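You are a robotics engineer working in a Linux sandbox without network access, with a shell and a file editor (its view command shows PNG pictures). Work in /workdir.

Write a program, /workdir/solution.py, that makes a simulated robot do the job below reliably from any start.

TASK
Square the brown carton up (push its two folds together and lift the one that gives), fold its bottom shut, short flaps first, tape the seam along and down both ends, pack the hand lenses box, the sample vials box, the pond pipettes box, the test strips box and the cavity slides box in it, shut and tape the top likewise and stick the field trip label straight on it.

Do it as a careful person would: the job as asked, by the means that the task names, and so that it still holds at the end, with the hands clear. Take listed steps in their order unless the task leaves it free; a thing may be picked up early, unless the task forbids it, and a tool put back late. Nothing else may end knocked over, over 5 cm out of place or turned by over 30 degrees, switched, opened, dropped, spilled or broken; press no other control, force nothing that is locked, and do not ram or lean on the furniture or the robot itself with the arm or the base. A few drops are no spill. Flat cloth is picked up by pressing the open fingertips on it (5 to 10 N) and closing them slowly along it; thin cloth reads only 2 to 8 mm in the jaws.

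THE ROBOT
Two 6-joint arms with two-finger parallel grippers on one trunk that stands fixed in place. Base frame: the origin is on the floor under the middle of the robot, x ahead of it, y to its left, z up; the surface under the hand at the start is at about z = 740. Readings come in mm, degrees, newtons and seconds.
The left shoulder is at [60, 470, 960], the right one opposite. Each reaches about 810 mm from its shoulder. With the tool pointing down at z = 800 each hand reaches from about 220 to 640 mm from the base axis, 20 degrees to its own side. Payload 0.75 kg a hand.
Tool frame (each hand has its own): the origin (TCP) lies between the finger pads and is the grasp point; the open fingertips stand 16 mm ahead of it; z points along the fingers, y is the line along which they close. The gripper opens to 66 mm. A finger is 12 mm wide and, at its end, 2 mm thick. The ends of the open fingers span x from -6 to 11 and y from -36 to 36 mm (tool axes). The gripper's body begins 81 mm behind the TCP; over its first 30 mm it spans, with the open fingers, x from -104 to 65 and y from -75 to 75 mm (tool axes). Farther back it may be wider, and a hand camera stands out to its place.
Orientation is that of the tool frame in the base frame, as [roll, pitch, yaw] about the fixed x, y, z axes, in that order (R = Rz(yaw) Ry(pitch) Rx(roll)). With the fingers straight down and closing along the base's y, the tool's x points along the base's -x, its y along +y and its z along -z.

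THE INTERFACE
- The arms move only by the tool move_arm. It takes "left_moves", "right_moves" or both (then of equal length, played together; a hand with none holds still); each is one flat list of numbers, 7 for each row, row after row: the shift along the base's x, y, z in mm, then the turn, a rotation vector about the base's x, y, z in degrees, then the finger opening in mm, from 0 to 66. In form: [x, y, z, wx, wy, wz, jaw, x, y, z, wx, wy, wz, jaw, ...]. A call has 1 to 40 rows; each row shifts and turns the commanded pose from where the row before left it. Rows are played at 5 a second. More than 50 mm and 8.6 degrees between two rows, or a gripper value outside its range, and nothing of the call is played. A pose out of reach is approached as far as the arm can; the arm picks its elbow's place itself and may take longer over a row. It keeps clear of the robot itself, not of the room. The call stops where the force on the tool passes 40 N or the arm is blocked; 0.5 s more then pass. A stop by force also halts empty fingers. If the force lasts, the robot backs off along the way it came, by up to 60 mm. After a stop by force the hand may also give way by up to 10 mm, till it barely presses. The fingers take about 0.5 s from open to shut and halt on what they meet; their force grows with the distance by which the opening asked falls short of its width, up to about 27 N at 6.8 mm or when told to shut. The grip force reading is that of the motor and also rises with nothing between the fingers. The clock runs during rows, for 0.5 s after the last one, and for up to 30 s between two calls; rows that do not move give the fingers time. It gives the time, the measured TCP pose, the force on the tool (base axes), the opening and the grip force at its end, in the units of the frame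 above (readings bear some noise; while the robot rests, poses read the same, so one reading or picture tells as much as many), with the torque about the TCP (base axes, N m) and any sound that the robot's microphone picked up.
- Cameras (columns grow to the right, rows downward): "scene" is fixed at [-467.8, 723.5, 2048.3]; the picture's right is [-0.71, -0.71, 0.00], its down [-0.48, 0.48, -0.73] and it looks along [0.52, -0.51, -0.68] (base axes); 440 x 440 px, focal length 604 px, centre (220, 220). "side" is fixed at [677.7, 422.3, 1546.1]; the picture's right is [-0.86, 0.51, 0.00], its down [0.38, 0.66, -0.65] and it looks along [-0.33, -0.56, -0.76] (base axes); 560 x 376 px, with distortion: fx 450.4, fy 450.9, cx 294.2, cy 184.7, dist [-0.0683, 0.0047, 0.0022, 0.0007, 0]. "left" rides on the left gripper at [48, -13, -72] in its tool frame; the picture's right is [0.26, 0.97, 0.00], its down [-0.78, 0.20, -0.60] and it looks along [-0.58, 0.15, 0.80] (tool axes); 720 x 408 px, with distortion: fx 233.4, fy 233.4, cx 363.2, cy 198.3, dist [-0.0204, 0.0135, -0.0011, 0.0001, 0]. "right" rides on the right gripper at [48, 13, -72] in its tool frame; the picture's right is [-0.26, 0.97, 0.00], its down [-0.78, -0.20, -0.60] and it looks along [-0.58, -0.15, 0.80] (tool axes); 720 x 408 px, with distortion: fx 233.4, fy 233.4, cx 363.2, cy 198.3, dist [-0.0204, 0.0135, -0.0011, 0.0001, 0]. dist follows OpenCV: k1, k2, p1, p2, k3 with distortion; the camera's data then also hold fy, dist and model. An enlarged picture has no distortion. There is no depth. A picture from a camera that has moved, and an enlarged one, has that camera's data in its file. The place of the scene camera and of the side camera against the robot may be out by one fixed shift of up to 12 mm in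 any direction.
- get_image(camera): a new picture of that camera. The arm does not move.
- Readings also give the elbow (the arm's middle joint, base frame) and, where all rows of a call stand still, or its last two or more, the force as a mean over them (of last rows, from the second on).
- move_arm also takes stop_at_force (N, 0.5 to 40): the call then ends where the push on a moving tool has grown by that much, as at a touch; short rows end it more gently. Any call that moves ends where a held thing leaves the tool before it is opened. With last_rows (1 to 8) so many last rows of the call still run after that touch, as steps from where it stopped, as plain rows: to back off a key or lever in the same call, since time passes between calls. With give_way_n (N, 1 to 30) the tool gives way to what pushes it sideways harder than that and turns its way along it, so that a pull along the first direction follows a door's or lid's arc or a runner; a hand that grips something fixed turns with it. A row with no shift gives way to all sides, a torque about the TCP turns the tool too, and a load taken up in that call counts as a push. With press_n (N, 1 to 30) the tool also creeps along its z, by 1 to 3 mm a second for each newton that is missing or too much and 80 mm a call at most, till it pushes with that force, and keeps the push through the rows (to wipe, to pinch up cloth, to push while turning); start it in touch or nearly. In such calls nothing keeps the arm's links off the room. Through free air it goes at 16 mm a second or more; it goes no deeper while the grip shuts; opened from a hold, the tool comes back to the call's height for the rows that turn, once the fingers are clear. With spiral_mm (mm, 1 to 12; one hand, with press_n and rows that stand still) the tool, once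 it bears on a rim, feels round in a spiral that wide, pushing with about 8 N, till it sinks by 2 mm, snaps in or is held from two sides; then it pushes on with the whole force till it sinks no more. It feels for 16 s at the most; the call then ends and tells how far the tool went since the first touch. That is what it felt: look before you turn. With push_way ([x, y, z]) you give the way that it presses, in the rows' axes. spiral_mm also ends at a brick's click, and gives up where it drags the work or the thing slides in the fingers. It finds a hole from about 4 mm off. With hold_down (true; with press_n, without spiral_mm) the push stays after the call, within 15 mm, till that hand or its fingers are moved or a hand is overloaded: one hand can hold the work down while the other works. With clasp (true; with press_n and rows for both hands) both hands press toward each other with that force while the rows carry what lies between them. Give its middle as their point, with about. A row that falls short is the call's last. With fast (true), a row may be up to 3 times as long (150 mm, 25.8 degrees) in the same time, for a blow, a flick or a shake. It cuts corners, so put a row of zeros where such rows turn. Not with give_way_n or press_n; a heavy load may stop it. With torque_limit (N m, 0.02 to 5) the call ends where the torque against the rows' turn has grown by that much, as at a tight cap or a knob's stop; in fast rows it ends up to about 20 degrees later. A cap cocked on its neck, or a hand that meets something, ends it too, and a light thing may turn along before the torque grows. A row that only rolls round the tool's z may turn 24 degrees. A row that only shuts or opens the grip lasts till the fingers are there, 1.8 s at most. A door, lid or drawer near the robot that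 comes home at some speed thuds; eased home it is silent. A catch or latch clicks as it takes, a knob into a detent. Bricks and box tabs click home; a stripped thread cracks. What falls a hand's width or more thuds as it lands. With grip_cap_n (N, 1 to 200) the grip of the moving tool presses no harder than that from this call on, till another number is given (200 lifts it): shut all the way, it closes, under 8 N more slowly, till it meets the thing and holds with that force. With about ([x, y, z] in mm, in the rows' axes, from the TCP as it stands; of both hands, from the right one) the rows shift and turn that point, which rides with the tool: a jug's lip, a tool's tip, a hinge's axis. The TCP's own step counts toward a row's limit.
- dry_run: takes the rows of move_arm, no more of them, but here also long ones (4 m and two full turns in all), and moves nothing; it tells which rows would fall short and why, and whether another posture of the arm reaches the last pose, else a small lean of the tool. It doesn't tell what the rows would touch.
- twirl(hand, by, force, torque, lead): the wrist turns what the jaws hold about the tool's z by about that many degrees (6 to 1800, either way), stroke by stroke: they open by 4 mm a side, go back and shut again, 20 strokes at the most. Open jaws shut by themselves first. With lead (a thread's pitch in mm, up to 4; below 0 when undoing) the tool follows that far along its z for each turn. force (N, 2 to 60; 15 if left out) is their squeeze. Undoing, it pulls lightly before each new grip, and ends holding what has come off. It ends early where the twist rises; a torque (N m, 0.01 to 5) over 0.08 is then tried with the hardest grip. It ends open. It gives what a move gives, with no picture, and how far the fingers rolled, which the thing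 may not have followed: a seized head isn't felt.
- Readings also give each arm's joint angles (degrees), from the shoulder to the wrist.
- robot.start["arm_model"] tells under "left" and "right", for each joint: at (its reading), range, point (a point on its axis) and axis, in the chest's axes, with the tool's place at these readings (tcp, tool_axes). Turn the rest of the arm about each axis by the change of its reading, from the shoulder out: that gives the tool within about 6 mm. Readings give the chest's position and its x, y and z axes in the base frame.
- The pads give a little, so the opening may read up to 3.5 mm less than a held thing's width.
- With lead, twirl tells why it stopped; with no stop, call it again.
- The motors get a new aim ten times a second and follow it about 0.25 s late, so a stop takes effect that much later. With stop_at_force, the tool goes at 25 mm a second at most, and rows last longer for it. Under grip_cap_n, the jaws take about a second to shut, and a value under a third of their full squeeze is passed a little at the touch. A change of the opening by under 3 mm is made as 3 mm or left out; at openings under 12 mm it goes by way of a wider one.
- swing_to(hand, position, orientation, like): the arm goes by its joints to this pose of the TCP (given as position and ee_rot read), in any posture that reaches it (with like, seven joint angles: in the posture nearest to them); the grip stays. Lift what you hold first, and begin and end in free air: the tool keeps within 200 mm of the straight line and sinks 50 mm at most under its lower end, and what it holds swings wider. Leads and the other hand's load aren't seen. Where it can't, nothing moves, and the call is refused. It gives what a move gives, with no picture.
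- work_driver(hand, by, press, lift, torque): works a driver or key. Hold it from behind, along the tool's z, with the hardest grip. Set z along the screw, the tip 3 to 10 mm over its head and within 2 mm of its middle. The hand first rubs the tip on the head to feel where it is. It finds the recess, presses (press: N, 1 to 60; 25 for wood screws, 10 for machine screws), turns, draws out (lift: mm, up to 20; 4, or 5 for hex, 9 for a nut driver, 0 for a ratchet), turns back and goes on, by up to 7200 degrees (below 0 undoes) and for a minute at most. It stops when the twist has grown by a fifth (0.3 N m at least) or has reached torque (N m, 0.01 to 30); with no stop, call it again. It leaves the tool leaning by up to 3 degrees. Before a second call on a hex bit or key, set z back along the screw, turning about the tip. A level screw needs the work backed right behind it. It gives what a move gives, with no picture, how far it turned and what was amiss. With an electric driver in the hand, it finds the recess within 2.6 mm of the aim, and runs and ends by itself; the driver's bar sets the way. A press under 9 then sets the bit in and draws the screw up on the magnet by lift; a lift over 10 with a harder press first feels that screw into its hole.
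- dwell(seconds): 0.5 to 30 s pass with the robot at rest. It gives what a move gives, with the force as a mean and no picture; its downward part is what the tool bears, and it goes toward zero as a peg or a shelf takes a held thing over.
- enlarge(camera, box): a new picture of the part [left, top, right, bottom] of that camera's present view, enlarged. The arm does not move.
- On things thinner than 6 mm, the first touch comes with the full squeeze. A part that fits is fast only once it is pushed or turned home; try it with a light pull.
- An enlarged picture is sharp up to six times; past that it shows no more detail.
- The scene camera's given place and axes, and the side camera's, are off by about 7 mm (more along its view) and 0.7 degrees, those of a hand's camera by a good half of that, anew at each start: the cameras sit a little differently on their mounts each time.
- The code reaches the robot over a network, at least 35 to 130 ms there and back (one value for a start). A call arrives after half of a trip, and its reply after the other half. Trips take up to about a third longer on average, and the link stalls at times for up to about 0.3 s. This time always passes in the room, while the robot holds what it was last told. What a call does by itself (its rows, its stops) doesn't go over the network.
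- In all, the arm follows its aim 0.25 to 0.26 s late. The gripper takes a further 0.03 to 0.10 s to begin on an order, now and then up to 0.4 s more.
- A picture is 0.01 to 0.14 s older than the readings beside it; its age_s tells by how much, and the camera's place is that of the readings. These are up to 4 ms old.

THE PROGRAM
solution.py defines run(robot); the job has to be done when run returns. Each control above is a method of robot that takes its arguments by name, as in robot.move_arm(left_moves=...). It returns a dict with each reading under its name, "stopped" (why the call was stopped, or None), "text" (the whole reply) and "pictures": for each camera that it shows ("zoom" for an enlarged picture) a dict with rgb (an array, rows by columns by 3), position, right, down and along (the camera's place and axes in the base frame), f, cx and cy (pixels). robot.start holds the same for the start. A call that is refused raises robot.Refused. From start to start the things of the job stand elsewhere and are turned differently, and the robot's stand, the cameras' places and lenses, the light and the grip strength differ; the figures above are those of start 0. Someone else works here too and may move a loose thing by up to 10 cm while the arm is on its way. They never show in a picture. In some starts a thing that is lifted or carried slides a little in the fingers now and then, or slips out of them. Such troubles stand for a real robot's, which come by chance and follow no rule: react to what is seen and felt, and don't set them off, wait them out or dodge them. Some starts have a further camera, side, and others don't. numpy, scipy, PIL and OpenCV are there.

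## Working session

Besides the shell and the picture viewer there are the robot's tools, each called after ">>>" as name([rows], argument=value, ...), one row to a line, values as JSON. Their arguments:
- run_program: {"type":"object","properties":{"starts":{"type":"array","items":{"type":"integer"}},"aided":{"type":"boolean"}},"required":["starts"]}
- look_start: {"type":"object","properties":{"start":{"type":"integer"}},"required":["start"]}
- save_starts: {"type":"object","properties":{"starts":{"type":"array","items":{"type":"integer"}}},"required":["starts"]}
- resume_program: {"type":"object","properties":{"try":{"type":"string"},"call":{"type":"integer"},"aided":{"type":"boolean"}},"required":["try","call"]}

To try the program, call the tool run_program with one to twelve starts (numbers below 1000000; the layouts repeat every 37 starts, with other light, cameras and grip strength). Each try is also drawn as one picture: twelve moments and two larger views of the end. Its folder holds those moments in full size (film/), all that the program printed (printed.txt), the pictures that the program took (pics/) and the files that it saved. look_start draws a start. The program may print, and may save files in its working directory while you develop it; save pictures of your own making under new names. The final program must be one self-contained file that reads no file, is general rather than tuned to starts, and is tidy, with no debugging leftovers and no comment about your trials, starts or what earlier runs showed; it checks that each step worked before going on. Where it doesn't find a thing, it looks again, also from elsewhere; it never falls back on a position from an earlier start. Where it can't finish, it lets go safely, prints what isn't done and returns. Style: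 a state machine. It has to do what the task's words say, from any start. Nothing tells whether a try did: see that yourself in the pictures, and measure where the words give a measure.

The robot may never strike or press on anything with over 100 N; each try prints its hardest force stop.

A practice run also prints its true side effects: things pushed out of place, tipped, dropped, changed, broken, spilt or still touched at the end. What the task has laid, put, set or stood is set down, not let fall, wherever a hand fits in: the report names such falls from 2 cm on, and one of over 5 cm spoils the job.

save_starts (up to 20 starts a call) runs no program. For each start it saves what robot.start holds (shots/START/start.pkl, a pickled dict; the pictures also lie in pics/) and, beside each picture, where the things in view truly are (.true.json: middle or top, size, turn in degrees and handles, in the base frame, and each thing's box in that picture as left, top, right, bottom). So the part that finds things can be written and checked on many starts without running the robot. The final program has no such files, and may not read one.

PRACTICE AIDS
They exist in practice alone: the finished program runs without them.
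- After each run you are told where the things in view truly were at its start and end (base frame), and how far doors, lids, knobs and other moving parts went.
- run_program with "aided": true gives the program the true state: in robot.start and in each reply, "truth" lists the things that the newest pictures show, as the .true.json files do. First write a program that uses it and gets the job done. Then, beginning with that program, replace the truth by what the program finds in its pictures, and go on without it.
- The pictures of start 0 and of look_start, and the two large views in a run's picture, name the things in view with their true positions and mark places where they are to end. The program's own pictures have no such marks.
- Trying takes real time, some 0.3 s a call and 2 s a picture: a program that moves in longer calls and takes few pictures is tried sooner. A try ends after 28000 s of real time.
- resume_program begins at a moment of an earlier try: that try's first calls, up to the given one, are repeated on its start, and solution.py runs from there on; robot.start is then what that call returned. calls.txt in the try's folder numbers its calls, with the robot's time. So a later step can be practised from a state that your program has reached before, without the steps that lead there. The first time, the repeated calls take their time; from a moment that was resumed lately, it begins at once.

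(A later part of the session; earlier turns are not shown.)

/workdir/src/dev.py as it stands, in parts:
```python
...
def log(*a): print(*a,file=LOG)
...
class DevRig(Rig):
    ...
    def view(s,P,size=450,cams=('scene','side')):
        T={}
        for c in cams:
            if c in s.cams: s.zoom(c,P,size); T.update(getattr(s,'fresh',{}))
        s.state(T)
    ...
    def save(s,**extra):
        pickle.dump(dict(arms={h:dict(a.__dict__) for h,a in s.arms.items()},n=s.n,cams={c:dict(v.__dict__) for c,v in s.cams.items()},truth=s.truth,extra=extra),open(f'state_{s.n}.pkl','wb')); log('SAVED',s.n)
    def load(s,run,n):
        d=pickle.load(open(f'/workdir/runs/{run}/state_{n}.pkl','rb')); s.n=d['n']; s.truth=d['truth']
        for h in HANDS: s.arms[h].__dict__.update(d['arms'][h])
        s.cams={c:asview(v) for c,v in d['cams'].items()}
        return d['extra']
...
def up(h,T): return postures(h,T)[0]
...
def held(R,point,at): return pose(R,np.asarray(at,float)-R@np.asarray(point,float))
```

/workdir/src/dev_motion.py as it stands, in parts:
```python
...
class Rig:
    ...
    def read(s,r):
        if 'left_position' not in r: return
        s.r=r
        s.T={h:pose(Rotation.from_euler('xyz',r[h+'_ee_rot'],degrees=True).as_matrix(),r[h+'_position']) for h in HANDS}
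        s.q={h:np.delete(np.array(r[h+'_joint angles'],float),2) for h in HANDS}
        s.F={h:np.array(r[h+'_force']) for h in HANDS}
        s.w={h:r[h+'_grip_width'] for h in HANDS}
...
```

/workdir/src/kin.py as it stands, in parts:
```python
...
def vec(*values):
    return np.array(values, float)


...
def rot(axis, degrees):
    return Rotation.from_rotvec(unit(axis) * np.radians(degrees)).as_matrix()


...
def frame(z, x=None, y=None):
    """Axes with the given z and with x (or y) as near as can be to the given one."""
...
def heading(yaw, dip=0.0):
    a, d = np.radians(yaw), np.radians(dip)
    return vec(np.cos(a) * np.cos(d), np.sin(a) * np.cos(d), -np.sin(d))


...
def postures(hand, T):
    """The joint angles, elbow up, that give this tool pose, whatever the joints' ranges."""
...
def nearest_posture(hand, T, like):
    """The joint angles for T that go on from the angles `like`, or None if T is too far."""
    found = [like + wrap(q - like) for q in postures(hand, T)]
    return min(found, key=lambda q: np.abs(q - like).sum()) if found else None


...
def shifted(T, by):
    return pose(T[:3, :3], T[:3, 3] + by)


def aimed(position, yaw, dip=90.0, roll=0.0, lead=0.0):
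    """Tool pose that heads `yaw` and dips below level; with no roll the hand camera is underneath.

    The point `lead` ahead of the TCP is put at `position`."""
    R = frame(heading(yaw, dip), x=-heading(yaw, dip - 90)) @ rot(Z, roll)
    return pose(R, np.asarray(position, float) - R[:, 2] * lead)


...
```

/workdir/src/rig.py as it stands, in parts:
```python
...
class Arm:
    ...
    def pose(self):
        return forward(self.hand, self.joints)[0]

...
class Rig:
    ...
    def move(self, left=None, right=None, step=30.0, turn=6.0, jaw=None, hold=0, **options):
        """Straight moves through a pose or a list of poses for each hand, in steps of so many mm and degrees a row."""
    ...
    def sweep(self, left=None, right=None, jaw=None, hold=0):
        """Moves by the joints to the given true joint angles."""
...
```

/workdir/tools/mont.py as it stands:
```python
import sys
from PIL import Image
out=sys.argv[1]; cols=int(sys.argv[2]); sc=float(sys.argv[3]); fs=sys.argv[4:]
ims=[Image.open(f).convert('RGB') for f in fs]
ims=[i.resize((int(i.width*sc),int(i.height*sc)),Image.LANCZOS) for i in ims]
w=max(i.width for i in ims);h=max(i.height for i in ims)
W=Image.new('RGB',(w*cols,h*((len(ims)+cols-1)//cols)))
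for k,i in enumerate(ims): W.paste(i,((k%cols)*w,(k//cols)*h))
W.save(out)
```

```bash
cd /workdir; cat src/head.py src/kin.py src/rig.py
```

```text
import itertools

import cv2
import numpy as np
from scipy.spatial.transform import Rotation

X, Y, Z = np.eye(3)
SIDE = {"left": -1.0, "right": 1.0}
SHOULDER = {"left": np.array([60.0, 470.0, 960.0]), "right": np.array([60.0, -470.0, 960.0])}
UPPER_ARM, FOREARM, HAND = np.array([59.55, 0.0, 300.0]), 300.0, 199.8
JOINT_LOW = np.array([-175.0, -104.0, 2.0, -175.0, -105.0, -175.0])
JOINT_HIGH = np.array([175.0, 70.0, 178.0, 175.0, 126.0, 175.0])


def vec(*values):
    return np.array(values, float)


def unit(v):
    return np.asarray(v, float) / np.linalg.norm(v)


def rot(axis, degrees):
    return Rotation.from_rotvec(unit(axis) * np.radians(degrees)).as_matrix()


def rotvec(matrix):
    return np.degrees(Rotation.from_matrix(matrix).as_rotvec())


def from_rotvec(degrees):
    return Rotation.from_rotvec(np.radians(degrees)).as_matrix()


def pose(matrix=None, position=(0, 0, 0)):
    T = np.eye(4)
    if matrix is not None:
        T[:3, :3] = matrix
    T[:3, 3] = position
    return T


def apply(T, points):
    return np.asarray(points, float) @ T[:3, :3].T + T[:3, 3]


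def inverse(T):
    return pose(T[:3, :3].T, -T[:3, :3].T @ T[:3, 3])


def frame(z, x=None, y=None):
    """Axes with the given z and with x (or y) as near as can be to the given one."""
    z = unit(z)
    if x is None:
        x = np.cross(y, z)
    x = unit(x - z * np.dot(x, z))
    return np.column_stack([x, np.cross(z, x), z])


def heading(yaw, dip=0.0):
    a, d = np.radians(yaw), np.radians(dip)
    return vec(np.cos(a) * np.cos(d), np.sin(a) * np.cos(d), -np.sin(d))


def wrap(degrees, period=360.0):
    return (degrees + period / 2) % period - period / 2


def forward(hand, q):
    """Tool pose, elbow and wrist for six joint angles."""
    s = SIDE[hand]
    R = rot(Z, s * q[0]) @ rot(Y, q[1])
    elbow = SHOULDER[hand] + R @ UPPER_ARM
    R = R @ rot(Y, q[2])
    wrist = elbow + R[:, 2] * FOREARM
    R = R @ rot(Z, s * q[3]) @ rot(Y, q[4]) @ rot(Z, s * q[5])
    return pose(R, wrist + R[:, 2] * HAND), elbow, wrist


def postures(hand, T):
    """The joint angles, elbow up, that give this tool pose, whatever the joints' ranges."""
    s = SIDE[hand]
    w = T[:3, 3] - T[:3, 2] * HAND - SHOULDER[hand]
    upper, span = np.linalg.norm(UPPER_ARM), np.linalg.norm(w)
    c = (span ** 2 - upper ** 2 - FOREARM ** 2) / (2 * upper * FOREARM)
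    if abs(c) >= 1:
        return []
    bend = np.arccos(c)
    offset = np.arctan2(UPPER_ARM[0], UPPER_ARM[2])
    lean = np.arctan2(np.hypot(w[0], w[1]), w[2]) - np.arctan2(FOREARM * np.sin(bend), upper + FOREARM * c)
    q0, q1, q2 = np.degrees([np.arctan2(w[1], w[0]), lean - offset, bend + offset])
    M = (rot(Z, q0) @ rot(Y, q1 + q2)).T @ T[:3, :3]
    found = []
    for k in (1, -1):
        q4 = np.degrees(np.arctan2(k * np.hypot(M[0, 2], M[1, 2]), M[2, 2]))
        q3 = np.degrees(np.arctan2(k * M[1, 2], k * M[0, 2]))
        q5 = np.degrees(np.arctan2(k * M[2, 1], -k * M[2, 0]))
        found.append(vec(s * q0, q1, q2, s * q3, q4, s * q5))
    return found


def joint_margin(q):
    return min(np.min(q - JOINT_LOW), np.min(JOINT_HIGH - q), q[2] - 22.0)


def nearest_posture(hand, T, like):
    """The joint angles for T that go on from the angles `like`, or None if T is too far."""
    found = [like + wrap(q - like) for q in postures(hand, T)]
    return min(found, key=lambda q: np.abs(q - like).sum()) if found else None


def blend(A, B, t):
    turn = from_rotvec(rotvec(B[:3, :3] @ A[:3, :3].T) * t)
    return pose(turn @ A[:3, :3], A[:3, 3] * (1 - t) + B[:3, 3] * t)


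def gap(A, B):
    """Distance (mm) and angle (degrees) between two poses."""
    return np.linalg.norm(B[:3, 3] - A[:3, 3]), np.linalg.norm(rotvec(B[:3, :3] @ A[:3, :3].T))


def shifted(T, by):
    return pose(T[:3, :3], T[:3, 3] + by)


def aimed(position, yaw, dip=90.0, roll=0.0, lead=0.0):
    """Tool pose that heads `yaw` and dips below level; with no roll the hand camera is underneath.

    The point `lead` ahead of the TCP is put at `position`."""
    R = frame(heading(yaw, dip), x=-heading(yaw, dip - 90)) @ rot(Z, roll)
    return pose(R, np.asarray(position, float) - R[:, 2] * lead)


def sag(hand, q):
    """How far each joint hangs below its command under the arm's own weight (degrees)."""
    T, elbow, wrist = forward(hand, q)
    s, top = SIDE[hand], SHOULDER[hand]
    across, forearm = rot(Z, s * q[0])[:, 1], unit(wrist - elbow)
    masses = [(0.8, top + 0.7 * (elbow - top)), (0.73, elbow + 187 * forearm), (0.67, wrist + 82 * T[:3, 2])]

    def torque(axis, point, first):
        return sum(axis @ np.cross(at - point, -0.00981 * mass * Z) for mass, at in masses[first:])

    pitch = rot(forearm, s * q[3]) @ across
    return vec(0, 0.13 * torque(across, top, 0), 0.14 * torque(across, elbow, 1),
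               0.7 * torque(s * forearm, wrist, 2), 0.2 * torque(pitch, wrist, 2), 0)


HANDS = ("left", "right")
OPEN, SHUT = 66.0, 0.0
TIP = 16.0
TABLE = 740.0
FRICTION = vec(0.14, 0.75, 0.35, 0.22, 0.2, 0.17)


class Trouble(Exception):
    """A step has not worked."""


class Arm:
    """One arm: what its motors read, and where it truly is once its offsets are known."""

    def __init__(self, hand, reply):
        self.hand = hand
        self.offsets = np.zeros(6)
        self.mount = np.eye(4)
        self.jaw = OPEN
        self.update(reply)
        self.restart()

    def update(self, reply):
        turn = Rotation.from_euler("xyz", reply[self.hand + "_ee_rot"], degrees=True).as_matrix()
        self.read = pose(turn, reply[self.hand + "_position"])
        rough = np.delete(np.array(reply[self.hand + "_joint angles"], float), 2)
        fine = nearest_posture(self.hand, self.read, rough)
        self.read_joints = fine if fine is not None and np.abs(fine - rough).max() < 0.3 else rough
        self.force = np.array(reply[self.hand + "_force"], float)
        self.width = reply[self.hand + "_grip_width"]
        self.squeeze = reply[self.hand + "_gripper_force"]

    def restart(self):
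        """Takes the place where the arm stands as its command."""
        self.lead = np.zeros(6)
        self.aim = self.read_joints.copy()
        self.sent = self.aim - sag(self.hand, self.aim)

    @property
    def joints(self):
        return self.read_joints + self.offsets

    @property
    def pose(self):
        return forward(self.hand, self.joints)[0]

    @property
    def goal_joints(self):
        return self.aim + self.offsets

    @property
    def goal(self):
        return forward(self.hand, self.goal_joints)[0]


class Rig:
    """The robot, moved in true poses."""

    def __init__(self, robot):
        self.robot = robot
        self.arms = {hand: Arm(hand, robot.start) for hand in HANDS}
        self.left, self.right = self.arms["left"], self.arms["right"]

    def call(self, name, **arguments):
        reply = getattr(self.robot, name)(**arguments)
        if "left_position" in reply:
            for arm in self.arms.values():
                arm.update(reply)
        return reply

    def play(self, tracks, jaws=None, **options):
        """Plays lists of joint angles, as the motors count them. Tells why it stopped, if it did."""
        jaws = jaws or {}
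        count = max(len(track) for track in tracks.values())
        for first in range(0, count, 40):
            moves = {}
            for hand, track in tracks.items():
                arm, rows = self.arms[hand], []
                for k in range(first, min(first + 40, count)):
                    A, B = forward(hand, arm.sent)[0], forward(hand, track[k])[0]
                    if hand in jaws:
                        arm.jaw = jaws[hand][k]
                    rows += [*(B[:3, 3] - A[:3, 3]), *rotvec(B[:3, :3] @ A[:3, :3].T), arm.jaw]
                    arm.sent = track[k]
                moves[hand + "_moves"] = [float(value) for value in rows]
            reply = self.call("move_arm", **moves, **options)
            why = reply["stopped"] or next((str(v) for key, v in reply.items() if "out of reach" in key), None)
            if why:
                for hand in tracks:
                    self.arms[hand].restart()
                return why
        return None

    def drive(self, tracks, hold=0, jaws=None, **options):
        """Plays lists of true joint angles, each joint commanded ahead by what its friction costs."""
        sent = {}
        for hand, track in tracks.items():
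            arm, rows = self.arms[hand], []
            last = arm.goal_joints
            for q in track + [track[-1]] * hold:
                arm.lead = np.clip(arm.lead + 2 * (q - last), -FRICTION, FRICTION)
                arm.aim, last = q - arm.offsets, q
                rows.append(arm.aim - sag(hand, q) + arm.lead)
            sent[hand] = rows
        jaws = {hand: list(j) + [j[-1]] * hold for hand, j in (jaws or {}).items()}
        return self.play(sent, jaws, **options)

    def move(self, left=None, right=None, step=30.0, turn=6.0, jaw=None, hold=0, **options):
        """Straight moves through a pose or a list of poses for each hand, in steps of so many mm and degrees a row."""
        paths = {hand: [p] if isinstance(p, np.ndarray) else list(p)
                 for hand, p in zip(HANDS, (left, right)) if p is not None}
        for hand, opening in (jaw or {}).items():
            self.arms[hand].jaw = float(opening)
            paths.setdefault(hand, [self.arms[hand].goal])
        tracks = {hand: [self.arms[hand].goal_joints] for hand in paths}
        at = {hand: self.arms[hand].goal for hand in paths}
        for leg in range(max(len(path) for path in paths.values())):
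            to = {hand: path[min(leg, len(path) - 1)] for hand, path in paths.items()}
            gaps = np.array([gap(at[hand], to[hand]) for hand in paths]) / (step, turn)
            count = max(1, int(np.ceil(gaps.max() - 1e-6)))
            for hand, track in tracks.items():
                for k in range(1, count + 1):
                    q = nearest_posture(hand, blend(at[hand], to[hand], k / count), track[-1])
                    if q is None or np.any(q < JOINT_LOW - 3) or np.any(q > JOINT_HIGH + 3):
                        raise Trouble(f"the {hand} arm cannot reach {to[hand][:3, 3].round()}")
                    track.append(q)
            at = to
        return self.drive({hand: track[1:] for hand, track in tracks.items()}, hold, **options)

    def sweep(self, left=None, right=None, jaw=None, hold=0):
        """Moves by the joints to the given true joint angles."""
        ends = {hand: q for hand, q in zip(HANDS, (left, right)) if q is not None}
        for hand, opening in (jaw or {}).items():
            self.arms[hand].jaw = float(opening)
        starts = {hand: self.arms[hand].goal_joints for hand in ends}
        fastest = 0.0
        for hand, q in ends.items():
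            poses = [forward(hand, p)[0] for p in np.linspace(starts[hand], q, 13)]
            gaps = np.array([gap(a, b) for a, b in zip(poses, poses[1:])]) / (38.0, 6.5)
            fastest = max(fastest, 12 * gaps.max(), np.abs(q - starts[hand]).max() / 9.0)
        count = max(1, int(np.ceil(fastest)))
        return self.drive({hand: list(np.linspace(starts[hand], q, count + 1)[1:]) for hand, q in ends.items()}, hold)

    def settle(self, *hands, tries=2, within=1.0):
        """Works off what the hands still lack of their goals."""
        for _ in range(tries):
            tracks = {}
            for hand in hands:
                arm = self.arms[hand]
                if gap(arm.pose, arm.goal)[0] > within:
                    lack = np.clip(arm.goal_joints - arm.joints, -1.5, 1.5)
                    arm.lead = arm.lead + lack
                    tracks[hand] = [arm.sent + lack]
            if not tracks:
                return
            self.play(tracks)

    def grip(self, hand, opening, rows=3, **options):
        arm = self.arms[hand]
        arm.jaw = float(opening)
        self.play({hand: [arm.sent] * rows}, **options)
        return arm.width

    def look(self, hand, box=None):
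        if box is None:
            picture = self.call("get_image", camera=hand)["pictures"][hand]
        else:
            picture = self.call("enlarge", camera=hand, box=[int(v) for v in box])["pictures"]["zoom"]
        return View(picture, self.arms.get(hand))
```

```bash
cd /workdir; cat src/view.py src/dev.py exp/survey.py exp/clasp.py exp/e27.py; cat tools/mk.sh tools/last.sh tools/lib.py
```

```text
class View:
    """A picture and the place of its camera."""

    def __init__(self, picture, arm=None):
        self.rgb = np.ascontiguousarray(picture["rgb"])
        self.height, self.width = self.rgb.shape[:2]
        self.f, self.centre = float(picture["f"]), vec(picture["cx"], picture["cy"])
        self.dist = np.array(picture.get("dist", np.zeros(5)), float)
        axes = np.column_stack([picture["right"], picture["down"], picture["along"]])
        self.place = pose(Rotation.from_matrix(axes).as_matrix(), picture["position"])
        self.hand = arm.hand if arm else None
        if arm:
            self.read_joints, self.jaw = arm.read_joints.copy(), arm.width
            self.on_tool = inverse(arm.read) @ self.place
            self.correct(arm.offsets, arm.mount)

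    def correct(self, offsets, mount):
        self.tool = forward(self.hand, self.read_joints + offsets)[0]
        self.place = self.tool @ self.on_tool @ mount

    @property
    def eye(self):
        return self.place[:3, 3]

    def project(self, points):
        """Pixels of these points; those behind the camera land far outside the picture."""
        c = (np.asarray(points, float) - self.eye) @ self.place[:3, :3]
        n = c[..., :2] / np.maximum(c[..., 2:], 1.0)
        u, v = n[..., 0], n[..., 1]
        r = np.minimum(u * u + v * v, 6.0)
        k1, k2, p1, p2 = self.dist[:4]
        g = 1 + k1 * r + k2 * r * r
        n = np.stack([u * g + 2 * p1 * u * v + p2 * (r + 2 * u * u), v * g + p1 * (r + 2 * v * v) + 2 * p2 * u * v], -1)
        return np.where(c[..., 2:] > 1.0, n * self.f + self.centre - PIXEL_MIDDLE, -1e4)

    def local_rays(self, pixels):
        n = (np.asarray(pixels, float).reshape(-1, 2) + PIXEL_MIDDLE - self.centre) / self.f
        n = cv2.undistortPoints(n[:, None], np.eye(3), self.dist)[:, 0]
        rays = np.column_stack([n, np.ones(len(n))])
        return rays / np.linalg.norm(rays, axis=1, keepdims=True)

    def rays(self, pixels):
        return self.local_rays(pixels) @ self.place[:3, :3].T

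    def at_height(self, pixels, z):
        rays = self.rays(pixels)
        return self.eye + rays * ((z - self.eye[2]) / rays[:, 2])[:, None]

    def sees(self, pixels, border=1):
        u, v = pixels[..., 0], pixels[..., 1]
        return (u >= border) & (v >= border) & (u <= self.width - 1 - border) & (v <= self.height - 1 - border)


PIXEL_MIDDLE = 0.5


def sample(image, pixels):
    """Bilinear values of an image at an array of pixels."""
    flat = np.asarray(pixels, np.float32).reshape(-1, 2)
    padded = np.zeros((-(-len(flat) // 1024) * 1024 or 1024, 2), np.float32)
    padded[:len(flat)] = flat
    grid = padded.reshape(-1, 1024, 2)
    values = cv2.remap(image, grid[..., 0], grid[..., 1], cv2.INTER_LINEAR, borderMode=cv2.BORDER_REPLICATE)
    return values.reshape(-1, *image.shape[2:])[:len(flat)].reshape(*np.shape(pixels)[:-1], *image.shape[2:])


def match_views(views):
    """Rays of the same spots in pairs of hand pictures: the two views' numbers and the two rays."""
    sift = cv2.SIFT_create(1500, contrastThreshold=0.015)
    spots = []
    for view in views:
        own = [v.rgb.mean(2) for v in views if v.hand == view.hand]
        fingers = (np.percentile(own, 85, axis=0) < 125).astype(np.uint8)
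        free = 255 * (1 - cv2.dilate(fingers, np.ones((15, 15), np.uint8)))
        points, looks = sift.detectAndCompute(cv2.cvtColor(view.rgb, cv2.COLOR_RGB2GRAY), free)
        if len(points) < 12:
            spots.append(None)
            continue
        spots.append((view.local_rays([p.pt for p in points]), np.sqrt(looks / looks.sum(1, keepdims=True))))
    pairs = []
    for i, j in itertools.combinations(range(len(views)), 2):
        if spots[i] is None or spots[j] is None:
            continue
        likeness = spots[i][1] @ spots[j][1].T
        rows, best = np.arange(len(likeness)), likeness.argmax(1)
        second, first = np.partition(likeness, -2, axis=1)[:, -2:].T
        keep = (1 - first < 0.64 * (1 - second)) & (likeness.argmax(0)[best] == rows)
        a, b = spots[i][0][keep], spots[j][0][best[keep]]
        across = np.cross(a @ views[i].place[:3, :3].T, b @ views[j].place[:3, :3].T)
        keep = np.abs(across @ unit(views[i].eye - views[j].eye)) < 0.2
        a, b = a[keep], b[keep]
        if len(a) < 12:
            continue
        _, keep = cv2.findEssentialMat(a[:, :2] / a[:, 2:], b[:, :2] / b[:, 2:], np.eye(3), cv2.RANSAC, 0.999, 1 / 233)
        if keep is not None and keep.sum() >= 12:
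            keep = np.flatnonzero(keep)[:120]
            pairs.append((np.full(len(keep), i), np.full(len(keep), j), a[keep], b[keep]))
    if not pairs:
        raise Trouble("the hand cameras show nothing to calibrate on")
    return [np.concatenate(part) for part in zip(*pairs)]


def calibrate(rig, views):
    """Finds each arm's joint offsets and camera mount, as those that make its pictures agree."""
    first, second, rays_a, rays_b = match_views(views)
    spread = np.tile([2, 0.6, 0.6, 3, 3, 3, 0.3, 0.3, 0.3, 3, 3, 3], 2)

    def adopt(p):
        for arm, values in zip(rig.arms.values(), p.reshape(2, 12)):
            arm.offsets, arm.mount = values[:6].copy(), pose(from_rotvec(values[6:9]), values[9:])
        for view in views:
            view.correct(rig.arms[view.hand].offsets, rig.arms[view.hand].mount)

    def misses(p):
        adopt(p)
        places = np.array([view.place for view in views])
        a = np.einsum("nij,nj->ni", places[first, :3, :3], rays_a)
        b = np.einsum("nij,nj->ni", places[second, :3, :3], rays_b)
        base = places[first, :3, 3] - places[second, :3, 3]
        ca, cb = np.cross(base, a), np.cross(base, b)
        return views[0].f * (ca * b).sum(1) / np.sqrt((ca * ca).sum(1) + (cb * cb).sum(1))

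    p = np.zeros(24)
    for scale in (20, 10, 10, 5, 3, 2, 1, 1, 0.6, 0.6, 0.5):
        r = misses(p)
        weight = (1 + (r / scale) ** 2) ** -0.75 / max(scale, 1.5)
        J = np.column_stack([(misses(p + d) - r) / 1e-3 * weight for d in np.eye(24) * 1e-3])
        p -= np.linalg.solve(J.T @ J + np.diag(spread ** -2.0), J.T @ (r * weight) + p / spread ** 2)
    return np.abs(misses(p))


import os,pickle,time,json,sys
np.set_printoptions(precision=1,suppress=True,linewidth=220)
LOG=open('log.txt','w',buffering=1)
def log(*a): print(*a,file=LOG)
def things(r):
    t=r['truth']
    if isinstance(t,dict): t=t['things']
    return {x['name'].replace('brown carton ',''):x for x in t}
class DevRig(Rig):
    quiet=False
    def __init__(s,robot):
        super().__init__(robot); s.n=0; s.truth=things(robot.start) if robot.start.get('truth') else {}
        s.cams={c:View(p) for c,p in robot.start.get('pictures',{}).items() if c in('scene','side')}; s.jlog=[]
    def call(s,name,**k):
        s.n+=1; r=super().call(name,**k); s.reply=r
        if r.get('truth'): s.truth.update(things(r)); s.fresh=things(r)
        if name in('move_arm','swing_to'):
            hs=[h for h in HANDS if h+'_moves' in k or k.get('hand')==h]
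            extra=[f'{a}={v}' for a,v in r.items() if not a.startswith(('left_','right_','chest','text','time_s','pictures','stopped','truth')) and 'joints allow' not in a and 'stops so far' not in a]
            for h in hs: s.jlog.append((h,s.arms[h].sent.copy(),s.arms[h].read_joints.copy(),s.arms[h].lead.copy()))
            if not s.quiet or r['stopped'] or extra: log(s.n,'t%.0f'%r['time_s'],*[f"{h[0]} p{a.pose[:3,3]} e{a.pose[:3,3]-a.goal[:3,3]} F{a.force.round()} w{a.width}" for h in hs for a in [s.arms[h]]],r['stopped'] or '',*extra)
        return r
    def look(s,hand,box=None):
        v=super().look(hand,box); v.n=s.n; v.truth=dict(getattr(s,'fresh',{})); v.cam=hand
        d=dict(v.__dict__); pickle.dump(d,open(f'pics/v{s.n:04d}.pkl','wb')); return v
    def zoom(s,cam,P,size):
        c=s.cams[cam]; u,v=c.project(P); h=size/2*c.f/np.linalg.norm(np.array(P)-c.eye)
        return s.look(cam,[max(0,u-h),max(0,v-h),min(c.width,u+h),min(c.height,v+h)])
    def view(s,P,size=450,cams=('scene','side')):
        T={}
        for c in cams:
            if c in s.cams: s.zoom(c,P,size); T.update(getattr(s,'fresh',{}))
        s.state(T)
    def state(s,t):
        ab=lambda k:''.join(w[0].upper() if w!='bottom' else 'b' for w in k.split()[:2]).replace('T','t').replace('W','w')
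        log('   TRUTH',{k:(t[k]['centre'],t[k].get('yaw'),t[k].get('tilt')) for k in ('brown carton','red tape gun') if k in t},' '.join(f"{ab(k)}={v['now']:.0f}" for k,v in sorted(t.items()) if 'now' in v))
    def save(s,**extra):
        pickle.dump(dict(arms={h:dict(a.__dict__) for h,a in s.arms.items()},n=s.n,cams={c:dict(v.__dict__) for c,v in s.cams.items()},truth=s.truth,extra=extra),open(f'state_{s.n}.pkl','wb')); log('SAVED',s.n)
    def load(s,run,n):
        d=pickle.load(open(f'/workdir/runs/{run}/state_{n}.pkl','rb')); s.n=d['n']; s.truth=d['truth']
        for h in HANDS: s.arms[h].__dict__.update(d['arms'][h])
        s.cams={c:asview(v) for c,v in d['cams'].items()}
        return d['extra']
def asview(d):
    v=View.__new__(View); v.__dict__.update(d); return v
def up(h,T): return postures(h,T)[0]
def tipped(p,z,x=None,y=None,lead=16):
    R=frame(vec(*z),x=x,y=y); return pose(R,np.asarray(p,float)-R[:,2]*lead)
def closeup(g,h,P,size):
    v=g.look(h); u,w=v.project(P); r=max(size/2*v.f/np.linalg.norm(np.array(P)-v.eye),20)
    return g.look(h,[max(0,u-r*1.5),max(0,w-r),min(v.width,u+r*1.5),min(v.height,w+r)])
def camat(h,eye,yaw,dip,roll=0):
    T=aimed((0,0,0),yaw,dip,roll); return shifted(T,np.array(eye)-T[:3,:3]@vec(48,13*SIDE[h],-72))
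def held(R,point,at): return pose(R,np.asarray(at,float)-R@np.asarray(point,float))
SURVEY={'right':[[-18,-9,112,-1,82,-8],[1,2,95,-4,85,-59],[35,-1,111,-37,36,-90],[50,10,95,-45,80,-45],[44,-21,140,-5,26,8],[37,-15,110,-2,81,27],[47,26,63,3,100,18],[47,29,64,0,87,107],[33,14,97,37,71,70],[10,7,101,50,81,85]],
'left':[[61,41,41,0,86,1],[47,35,52,4,96,57],[50,-2,98,-3,80,41],[70,5,105,-45,70,-8],[54,6,102,-19,44,-85],[19,2,96,-9,79,-110],[29,3,90,-3,91,-31],[21,10,98,51,100,2],[41,10,99,23,67,-32],[35,28,64,30,100,-11]]}
def survey(g):
    views=[]
    for k in range(10):
        g.sweep(**{h:vec(*SURVEY[h][k]) for h in HANDS},hold=1)
        views+=[g.look(h) for h in HANDS]
    t=time.time(); r=calibrate(g,views); log('cal',len(r),np.median(r),(r<1).mean(),time.time()-t,*[np.r_[a.offsets,rotvec(a.mount[:3,:3]),a.mount[:3,3]].round(2).tolist() for a in g.arms.values()])
    return views
def clasp_pose(h,C,centre,line,pitch,squeeze):
    """C carton pose; centre (v,w); line: tool y in carton axes; pitch about the line"""
    s=SIDE[h]; z=vec(-s,0,0); R=rot(line,pitch)@frame(z,y=vec(*line))
    return C@held(R,vec(5,0,15.5),vec(s*(109-squeeze),*centre))
def run(robot):
    g=DevRig(robot); g.load('038_start8',105)
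    B=pose(rot(Z,-87),(338,-120,0)); P=vec(339,-119,900)
    def at(h,a,r=58,off=0,up_=0,u=0):
        s=SIDE[h]; f=np.radians(a); k=s
        p=vec(u,k*(72-r*np.sin(f)+(2+off)*np.cos(f)),904+r*np.cos(f)+(2+off)*np.sin(f)+up_)
        R=frame(heading(0 if s<0 else 180,45),x=vec(0,-k,0))
        return B@held(R,(10,0,15.5),p)
    def wedge(z): return B@held(rot(X,-10)@frame(-Z,x=-Y),(5,0,15.5),(0,22,900+z))
    g.sweep(left=up('left',at('left',0,58,30,60,-65)),right=up('right',wedge(110)),jaw={'left':0,'right':66})
    g.move(left=at('left',0,58,15,0,-65),right=wedge(25),hold=1); g.view(P,450,('side',)); g.save()
    for z,j in ((10,66),(0,64),(-10,62),(-20,62),(-25,66)):
        g.move(right=wedge(z),jaw={'right':j},step=3); g.view(P,450,('side',))
    g.save()
#!/bin/bash
# build dev solution.py from lib + experiment
cd /workdir; cat src/head.py src/kin.py src/rig.py src/view.py src/dev.py "$@" > solution.py; python3 -c "import ast;ast.parse(open('solution.py').read())"
#!/bin/bash
# show log + montage of latest run: last.sh cols scale [pattern]
cd /workdir; d=$(ls -d runs/* | sort -V | tail -1); echo $d; cat $d/log.txt | cut -c1-330; grep -A12 Traceback $d/printed.txt | tail -8
python3 tools/mont.py tmp/a.png ${1:-4} ${2:-0.7} $(ls $d/pics/*.png | grep -v '/000_' | grep -E "${3:-.}")
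import os,glob
_c=os.getcwd(); os.chdir('/tmp')
for _f in ['head','kin','rig','view','dev']: exec(compile(open(f'/workdir/src/{_f}.py').read(),f'/workdir/src/{_f}.py','exec'))
os.chdir(_c)
def views(run): return [asview(pickle.load(open(f,'rb'))) for f in sorted(glob.glob(f'/workdir/runs/{run}/pics/v*.pkl'))]
```

View /workdir/start0/pics/000_side.png

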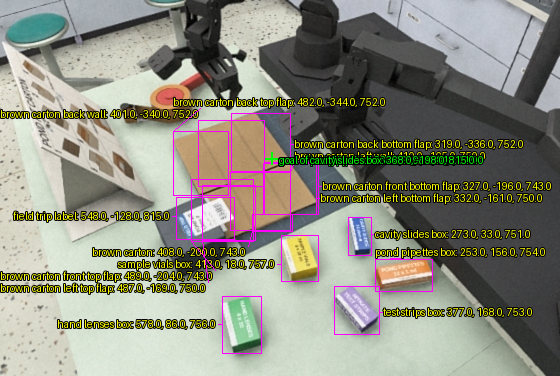

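```bash
cd /workdir; cat exp/e25.py exp/e24.py exp/e19.py exp/e16.py; cat runs/041_start8/log.txt | cut -c1-250; ls runs | tail -5
```

```text
def run(robot):
    g=DevRig(robot); g.load('037_start8',81)
    B=pose(rot(Z,-91),(339,-119,0)); P=vec(339,-119,900)
    def at(h,a,r=38,off=0,dip=None):
        s=SIDE[h]; f=np.radians(a); dip=dip or np.interp(a,[0,90,135],[25,52,60])
        p=vec(s*(105-r*np.sin(f)+(4+off)*np.cos(f)),0,900+r*np.cos(f)+(4+off)*np.sin(f))
        return B@held(aimed((0,0,0),0 if s<0 else 180,dip)[:3,:3],(5,0,15.5),p)
    def both(A,**k): return {h:[at(h,a,**k) for a in A] for h in HANDS}
    g.sweep(**{h:up(h,at(h,0,45,45)) for h in HANDS},jaw={'left':30,'right':30})
    g.move(**both([0],off=8),hold=1); g.settle(*HANDS); g.view(P,450,('side',)); g.save()
    last=0
    for top in (45,90,115,135):
        g.move(**both(np.linspace(last,top,7)[1:]),step=8,hold=1); g.view(P,450,('side',))
        g.move(**both(np.linspace(top,top-60,4)[1:]),step=15,hold=1); g.view(P,450,('side',)); last=top-60
    g.move(**both([30],r=70,off=60),hold=1); g.view(P,450); g.save()
def run(robot):
    g=DevRig(robot); g.load('033_start8',69)
    def both(C,p,sq,dz=0,cw=40,a=90): 
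        return {h:shifted(clasp_pose(h,C,(0,cw),(0,SIDE[h]*np.cos(np.radians(a)),SIDE[h]*np.sin(np.radians(a))),p,sq),dz*Z) for h in HANDS}
    def C(a,z,x=397,y=-154): return pose(rot(Y,a)@rot(Z,-90),(x,y,z))
    def path(L,sq=8): return {h:[both(c,p,sq)[h] for c,p in L] for h in HANDS}
    P=vec(340,-130,880); C0=C(0,815); g.quiet=True
    g.move(**both(C0,-25,-25,70,15,0),jaw={'left':40,'right':40})
    g.move(**both(C0,0,-25,60)); g.move(**both(C0,0,-14,0),hold=1)
    g.move(**both(C0,0,8,0),step=4,hold=1); g.quiet=False
    g.move(**path([(C(0,865,380),0),(C(30,900,350,-140),0),(C(60,900,330,-130),0),(C(90,885,325,-120),0)]),step=15,hold=1); g.view(P,560,('side',))
    g.move(**path([(C(90,858,325,-120),0)]),step=6,hold=1); g.view(P,560,('side',))
    g.move(**both(C(90,858,325,-120),0,-10),step=6); g.move(**both(C(90,858,325,-120),0,-50,30),hold=1); g.view(P,560)
    for k,t in g.truth.items():
        if 'now' in t or 'carton' in k: log(k,{a:b for a,b in t.items() if a in('centre','yaw','tilt','now','pivot')})
    g.save()
def run(robot):
    g=DevRig(robot); g.load('027_start8',49)
    RR=aimed((0,0,0),90,55,-90)[:3,:3]; tr=vec(5,-33*np.sign(RR[2,1]),15.5)
    tip=apply(g.right.pose,tr); log('tip',tip,'goal',apply(g.right.goal,tr))
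    a0=87; H=tip-vec(0,-140*np.cos(np.radians(a0)),140*np.sin(np.radians(a0)))
    def at(a,press,lead=3):
        r=np.radians(a); e=vec(0,-np.cos(r),np.sin(r)); t=vec(0,np.sin(r),np.cos(r))
        return held(aimed((0,0,0),90,55,-90-min(15,a-87))[:3,:3],tr,H+e*(140-press)+t*lead)
    P=H+vec(0,105,60)
    g.move(right=at(87,0.5,5),step=4,hold=1)
    g.move(left=[shifted(g.left.pose,vec(0,20,5)),shifted(g.left.pose,vec(0,130,110))],hold=1)
    last=87
    for top,press in ((105,2),(125,4),(140,6)):
        g.move(right=[at(a,press) for a in np.linspace(last,top,5)[1:]],step=12,hold=1); g.view(P,520,('side',)); last=top
    g.save()
    for top in (115,90):
        g.move(right=[at(a,0,0) for a in np.linspace(last,top,5)[1:]],step=14,hold=1); g.view(P,520,('side',)); last=top
    g.move(right=shifted(g.right.goal,vec(0,-60,60)),hold=2); g.view(P,520,('side',))
    g.save()
def run(robot):
    g=DevRig(robot); g.load('025_start8',34); g.quiet=True
    RL=aimed((0,0,0),-90,55,90)[:3,:3]; RR=aimed((0,0,0),90,55,-90)[:3,:3]
    tl=vec(5,-33*np.sign(RL[2,1]),15.5); tr=vec(5,-33*np.sign(RR[2,1]),15.5)
    C=vec(390,-133,743.6); yaw=-90
    def P(u,v,w): return C+rot(Z,yaw)@vec(u,v,w)
    L=lambda u,w,v=-25: held(RL,tl,P(u,v,w))
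    R=lambda u,w,v=-25: held(RR,tr,P(u,v,w))
    c=vec(3.5,9)
    g.move(left=L(-112,c[0]),right=R(253,c[1]),step=3)
    g.move(left=L(-107,c[0]),right=R(248,c[1]),step=3)
    g.move(left=L(-91,c[0],-31),right=R(229,c[1]),step=4,hold=1)
    g.move(right=R(226,c[1]+18),step=4,hold=1); g.view(P(70,0,40),520,('side',))
    g.quiet=False
    at=lambda a,sq: R(105+140*np.cos(np.radians(a))-sq,4+140*np.sin(np.radians(a)))
    g.move(right=[at(a,15) for a in (15,20,25)],step=8,hold=1); g.view(P(70,0,40),520,('side',)); g.save()
    tl0=tl*(1,0,1); L0=lambda u,w,v=-25,dip=55: held(aimed((0,0,0),-90,dip,90)[:3,:3],tl0,P(u,v,w))
    js=np.linspace(66,0,9)[1:]
    g.drive({'left':[nearest_posture('left',held(RL,tl*(1,j/66,1),P(-97,-28,2)),g.left.goal_joints) for j in js]},jaws={'left':js})
    g.view(P(70,0,40),520,('side',))
    for top in (45,70,88):
        g.move(right=[at(a,8) for a in np.linspace(top-20,top,5)],step=12,hold=1); g.view(P(70,0,60),520,('side',))
    g.save()
    for top in (70,55,40):
        g.move(right=[at(a,0) for a in np.linspace(top+12,top,4)],step=12,hold=1); g.view(P(70,0,60),520,('side',))
106 t157 l p[ 220.3  -49.4 1028.5] e[ 0.1  0.8 -4.4] F[ 1. -2. -3.] w0.0 r p[ 366.9 -119.3 1021.7] e[-0.7 -0.9 -2.7] F[-10.  -9.  -5.] w66.1 
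107 t158 l p[233.6 -47.8 969.3] e[-1.6  1.5 -3.6] F[ 1. -1.  4.] w0.0 r p[ 367.7 -118.8  936.8] e[ 0.2 -0.4 -2.6] F[1. 0. 3.] w66.1 
   TRUTH {'brown carton': ([266.0, -120.0, 858.0], -87.0, 90)} Bb=-2 Bt=2 Bw=93 Fb=1 Lb=64 Lw=87 Rb=62 Rw=87
SAVED 108
109 t160 r p[ 368.6 -118.6  927.5] e[ 1.  -0.2  3.1] F[ 0.  0. 11.] w63.6 
   TRUTH {'brown carton': ([267.0, -118.0, 858.0], -87.0, 90)} Bb=-2 Bt=2 Bw=93 Fb=1 Lb=69 Lw=87 Rb=65 Rw=87
111 t162 r p[ 370.1 -118.1  921.8] e[2.5 0.4 7.4] F[ 1. -0. 15.] w59.4 
   TRUTH {'brown carton': ([268.0, -118.0, 858.0], -87.0, 90)} Bb=-2 Bt=3 Bw=93 Fb=1 Lb=73 Lw=87 Rb=69 Rw=87
113 t163 r p[ 370.7 -118.   913.1] e[3.1 0.5 8.7] F[ 1. -0. 16.] w54.0 
   TRUTH {'brown carton': ([269.0, -118.0, 858.0], -87.0, 90)} Bb=-2 Bt=4 Bw=93 Fb=1 Lb=81 Lw=87 Rb=77 Rw=87
115 t164 r p[ 368.4 -117.4  895.9] e[0.8 1.  1.5] F[3. 4. 9.] w51.0 
   TRUTH {'brown carton': ([266.0, -118.0, 859.0], -87.0, 90)} Bb=-2 Bt=1 Bw=93 Fb=1 Lb=95 Lw=87 Rb=91 Rw=87
117 t166 r p[ 368.9 -117.4  893.6] e[1.3 1.1 4.2] F[ 4.  5. 13.] w51.0 
   TRUTH {'brown carton': ([267.0, -118.0, 858.0], -87.0, 90)} Bb=-2 Bt=2 Bw=93 Fb=1 Lb=97 Lw=87 Rb=93 Rw=87
SAVED 118
037_start8
038_start8
039_start8
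040_start8
041_start8
```

```bash
cd /workdir
cat > exp/e28.py <<'E'
def run(robot):
    g=DevRig(robot); g.load('041_start8',118)
    B=pose(rot(Z,-87),(339,-118,0)); P=vec(339,-119,900)
    def near(a,r=58,off=0,up_=0,u=-65):
        f=np.radians(a); p=vec(u,-(72-r*np.sin(f)+(2+off)*np.cos(f)),904+r*np.cos(f)+(2+off)*np.sin(f)+up_)
        return B@held(frame(heading(0,45),x=Y),(10,0,15.5),p)
    def far(a,r=50,off=0,up_=0,u=70):
        f=np.radians(a); p=vec(u,(72-r*np.sin(f)+(2+off)*np.cos(f))-22,904+r*np.cos(f)+(2+off)*np.sin(f)+up_)
        return B@held(aimed((0,0,0),180,65)[:3,:3],(10,0,15.5),p)
    def flat(z,u=5,w=15): return B@held(aimed((0,0,0),65,27,180)[:3,:3],(0,0,15.5),(u,w,906+z))
    g.move(left=[near(a) for a in (0,20,40,60,75,90)],step=10,hold=1); g.view(P,450,('side',))
    g.move(right=shifted(g.right.goal,110*Z),hold=1); g.view(P,450,('side',))
    g.sweep(right=up('right',far(0,50,12,50)),jaw={'right':44})
    g.move(right=far(0,50,12),hold=1); g.view(P,450,('side',))
    g.move(right=[far(a) for a in (0,20,40,60,75,90)]+[far(90,off=-2)],step=10,hold=1); g.view(P,450,('side',))
    g.move(left=shifted(g.left.goal,50*Z),hold=1); g.view(P,450,('side',)); g.save()
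    log(g.left.goal_joints,postures('left',flat(50)))
    g.sweep(left=nearest_posture('left',flat(50),g.left.goal_joints))
    g.move(left=flat(-6),step=10,hold=1); g.view(P,450,('side',))
    g.move(right=shifted(g.right.goal,vec(0,-60,80)),hold=1); g.view(P,450); g.save()
E
cat > /tmp/t.py <<'E'
exec(open('/workdir/tools/lib.py').read())
B=pose(rot(Z,-87),(339,-118,0))
def flat(z,u=5,w=15): return B@held(aimed((0,0,0),65,27,180)[:3,:3],(0,0,15.5),(u,w,906+z))
print(postures('left',flat(0)),postures('left',B@held(frame(heading(0,45),x=Y),(10,0,15.5),(-65,-14,950))))
E
python3 /tmp/t.py; tools/mk.sh exp/e28.py
```

```text
[array([ 77.4,  46.4,  67.2, -73.8,  49.8, -80.9]), array([ 77.4,  46.4,  67.2, 106.2, -49.8,  99.1])] [array([  56.8,   21.9,   90.3,   40.1,   33.5, -147.4]), array([  56.8,   21.9,   90.3, -139.9,  -33.5,   32.6])]
```

>>> resume_program(try="041_start8", call=118, aided=true)

```text
start 8: the program ran to its end; ended at 188 s after 17 calls; force stops 0; side effects: none; picture: runs/042_start8/film.png
truly, at the start (base frame, mm): brown carton middle [390.0, -133.0, 743.0], turned -90.0 degrees; hand lenses box middle [283.0, 62.0, 756.0], turned -134.0 degrees; brown carton inside top [350.0, -133.0, 815.0], turned -90.0 degrees; sample vials box middle [438.0, 75.0, 757.0], turned 179.0 degrees; pond pipettes box middle [421.0, 240.0, 754.0], turned -88.0 degrees; test strips box middle [286.0, 250.0, 753.0], turned -109.0 degrees; cavity slides box middle [590.0, 115.0, 751.0], turned 120.0 degrees; field trip label middle [598.0, -108.0, 815.0], turned -90.0 degrees; brown carton back wall middle [390.0, -273.0, 752.0], turned to 178.0 degrees (shut 90.0, open 0.0); brown carton back top flap middle [471.0, -273.0, 752.0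], turned to 0.0 degrees (shut 90.0, open 0.0); brown carton front top flap middle [471.0, -133.0, 743.0], turned to 0.0 degrees (shut 90.0, open 0.0); brown carton left wall middle [390.0, -98.0, 750.0], turned to 2.0 degrees (shut 90.0, open 0.0); brown carton back bottom flap middle [309.0, -273.0, 752.0], turned to 0.0 degrees (shut 90.0, open 0.0); brown carton left top flap middle [467.0, -98.0, 750.0], turned to 0.0 degrees (shut 90.0, open 0.0); brown carton front bottom flap middle [309.0, -133.0, 743.0], turned to 0.0 degrees (shut 90.0, open 0.0); brown carton left bottom flap middle [313.0, -98.0, 750.0], turned to 0.0 degrees (shut 90.0, open 0.0)
truly, at the end (base frame, mm): brown carton middle [342.0, -139.0, 858.0], turned -143.0 degrees; hand lenses box middle [283.0, 62.0, 756.0], turned -134.0 degrees; brown carton inside top [385.0, -196.0, 898.0], turned -143.0 degrees; sample vials box middle [438.0, 75.0, 757.0], turned 179.0 degrees; pond pipettes box middle [421.0, 240.0, 754.0], turned -88.0 degrees; test strips box middle [286.0, 250.0, 753.0], turned -109.0 degrees; cavity slides box middle [590.0, 115.0, 751.0], turned 120.0 degrees; field trip label middle [598.0, -108.0, 815.0], turned -90.0 degrees; brown carton front bottom flap middle [345.0, -144.0, 939.0], turned to 8.7 degrees (shut 90.0, open 0.0); brown carton right bottom flap middle [329.0, -238.0, 905.0], turned to 81.3 degrees (shut 90.0, open 0.0); brown carton back bottom flap middle [432.0, -252.0, 939.0], turned to -1.2 degrees (shut 90.0, open 0.0); brown carton left bottom flap middle [448.0, -150.0, 917.0], turned to 61.0 degrees (shut 90.0, open 0.0); brown carton front top flap middle [342.0, -139.0, 777.0], turned to 0.4 degrees (shut 90.0, open 0.0); brown carton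 left wall middle [472.0, -131.0, 858.0], turned to 91.5 degrees (shut 90.0, open 0.0); brown carton right wall middle [302.0, -260.0, 858.0], turned to 91.5 degrees (shut 90.0, open 0.0); brown carton back wall middle [432.0, -251.0, 858.0], turned to 88.5 degrees (shut 90.0, open 0.0)
truly, parts that move: brown carton back wall turns from 90 (shut) to 0 (open) degrees: 178 at the start, 87.4 to 178 on the way, 88.5 at the end; brown carton back top flap turns from 90 (shut) to 0 (open) degrees: 0 at the start, 0 to 5.6 on the way, 5.6 at the end; brown carton front top flap turns from 90 (shut) to 0 (open) degrees: 0 at the start, -1 to 0.5 on the way, 0.4 at the end; brown carton left wall turns from 90 (shut) to 0 (open) degrees: 2 at the start, 2 to 92.6 on the way, 91.5 at the end; brown carton back bottom flap turns from 90 (shut) to 0 (open) degrees: 0 at the start, -1.7 to 0 on the way, -1.2 at the end; brown carton left top flap turns from 90 (shut) to 0 (open) degrees: 0 at the start, 0 to 0 on the way, -0 at the end; brown carton front bottom flap turns from 90 (shut) to 0 (open) degrees: 0 at the start, 0 to 29.2 on the way, 8.7 at the end; brown carton left bottom flap turns from 90 (shut) to 0 (open) degrees: 0 at the start, 0 to 96.8 on the way, 61 at the end
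```

```bash
cd /workdir; tools/last.sh 4 0.55
```

```text
runs/042_start8
119 t169 l p[274.7 -61.  928.3] e[-36.4 -17.6  11.3] F[-9.  1. 14.] w0.0 
   TRUTH {'brown carton': ([279.0, -119.0, 858.0], -91.0, 90)} Bb=-1 Bt=6 Bw=92 Fb=29 Lb=96 Lw=88 Rb=92 Rw=88
121 t171 r p[ 367.5 -119.2  995.3] e[-0.1 -0.8 -4.1] F[ 1.  1. -6.] w66.1 
   TRUTH {'brown carton': ([312.0, -118.0, 858.0], -113.0, 90)} Bb=-1 Bw=91 Fb=10 Ft=-1 Lb=79 Lt=-0 Lw=89 Rb=68
123 t175 r p[ 407.  -182.9 1020.1] e[ 0.5 -0.9 -2.1] F[10.  6.  2.] w44.0 
124 t176 r p[ 408.2 -181.9  969.8] e[ 1.8  0.1 -2.4] F[1. 0. 4.] w44.0 
   TRUTH {'brown carton': ([317.0, -126.0, 860.0], -111.0, 91)} Bb=-1 Bw=91 Fb=10 Ft=-1 Lb=79 Lw=89 Rb=68 Rw=89
126 t180 r p[ 344.2 -186.2  920.6] e[ 1.7 -0.8 -1.7] F[2. 0. 6.] w44.0 
   TRUTH {'brown carton': ([310.0, -126.0, 858.0], -112.0, 89)} Bb=-1 Bw=91 Fb=8 Lb=75 Lw=89 Rb=91 Rt=-0 Rw=89
128 t181 l p[311.2 -42.  962.1] e[ 0.2  1.4 -4.9] F[-1. -1. -6.] w0.0 
   TRUTH {'brown carton': ([310.0, -126.0, 858.0], -112.0, 89)} Bb=-1 Bw=91 Fb=8 Lb=74 Lw=89 Rb=91 Rt=-0 Rw=89
SAVED 129
[  56.8   21.5   89.8   39.2   34.3 -146.3] [array([ 77.4,  42.4,  64.6, -68.7,  51.9, -89. ]), array([ 77.4,  42.4,  64.6, 111.3, -51.9,  91. ])]
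130 t184 l p[ 337.7 -117.7  957.4] e[-3.7 -0.7 -5.7] F[-3. 13.  0.] w0.0 
131 t186 l p[ 338.4 -117.6  903.5] e[-3.1 -0.5 -3.6] F[-1.  1.  4.] w0.0 
   TRUTH {'brown carton': ([344.0, -135.0, 858.0], -144.0, 90)} Bb=-1 Bw=87 Fb=9 Ft=0 Lb=61 Lw=93 Rb=92 Rw=93
133 t188 r p[ 342.1 -248.1  999.6] e[-0.4 -2.7 -2.6] F[ 1.  2. -5.] w44.0 
   TRUTH {'brown carton': ([342.0, -139.0, 858.0], -143.0, 90)} Bb=-1 Bw=88 Fb=9 Ft=0 Lb=61 Lw=92 Rb=81 Rw=92
SAVED 135
```

View /workdir/tmp/a.png

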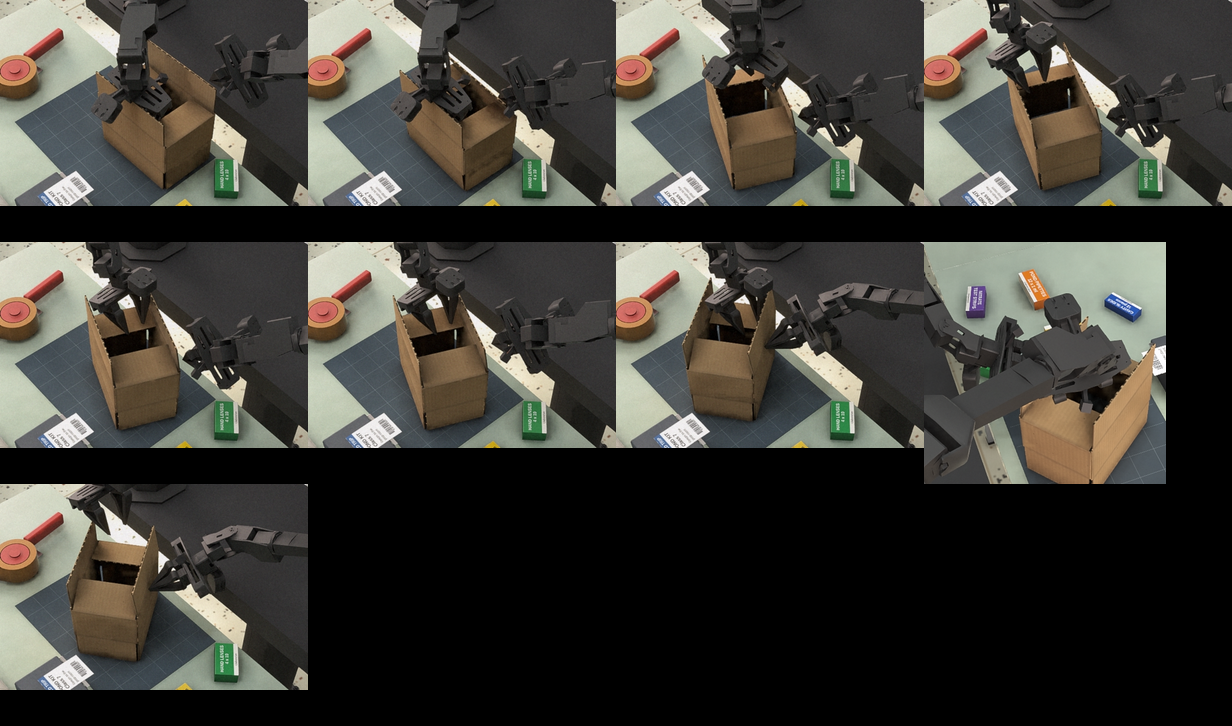

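```bash
cd /workdir; ls runs/042_start8/pics/*.png | head; python3 tools/mont.py tmp/a.png 2 1.2 $(ls runs/042_start8/pics/*.png | grep -v /000_ | head -2)
```

```text
runs/042_start8/pics/150_zoom.png
runs/042_start8/pics/153_zoom.png
runs/042_start8/pics/155_zoom.png
runs/042_start8/pics/158_zoom.png
runs/042_start8/pics/161_zoom.png
runs/042_start8/pics/163_zoom.png
runs/042_start8/pics/166_zoom.png
runs/042_start8/pics/168_zoom.png
runs/042_start8/pics/169_zoom.png
```

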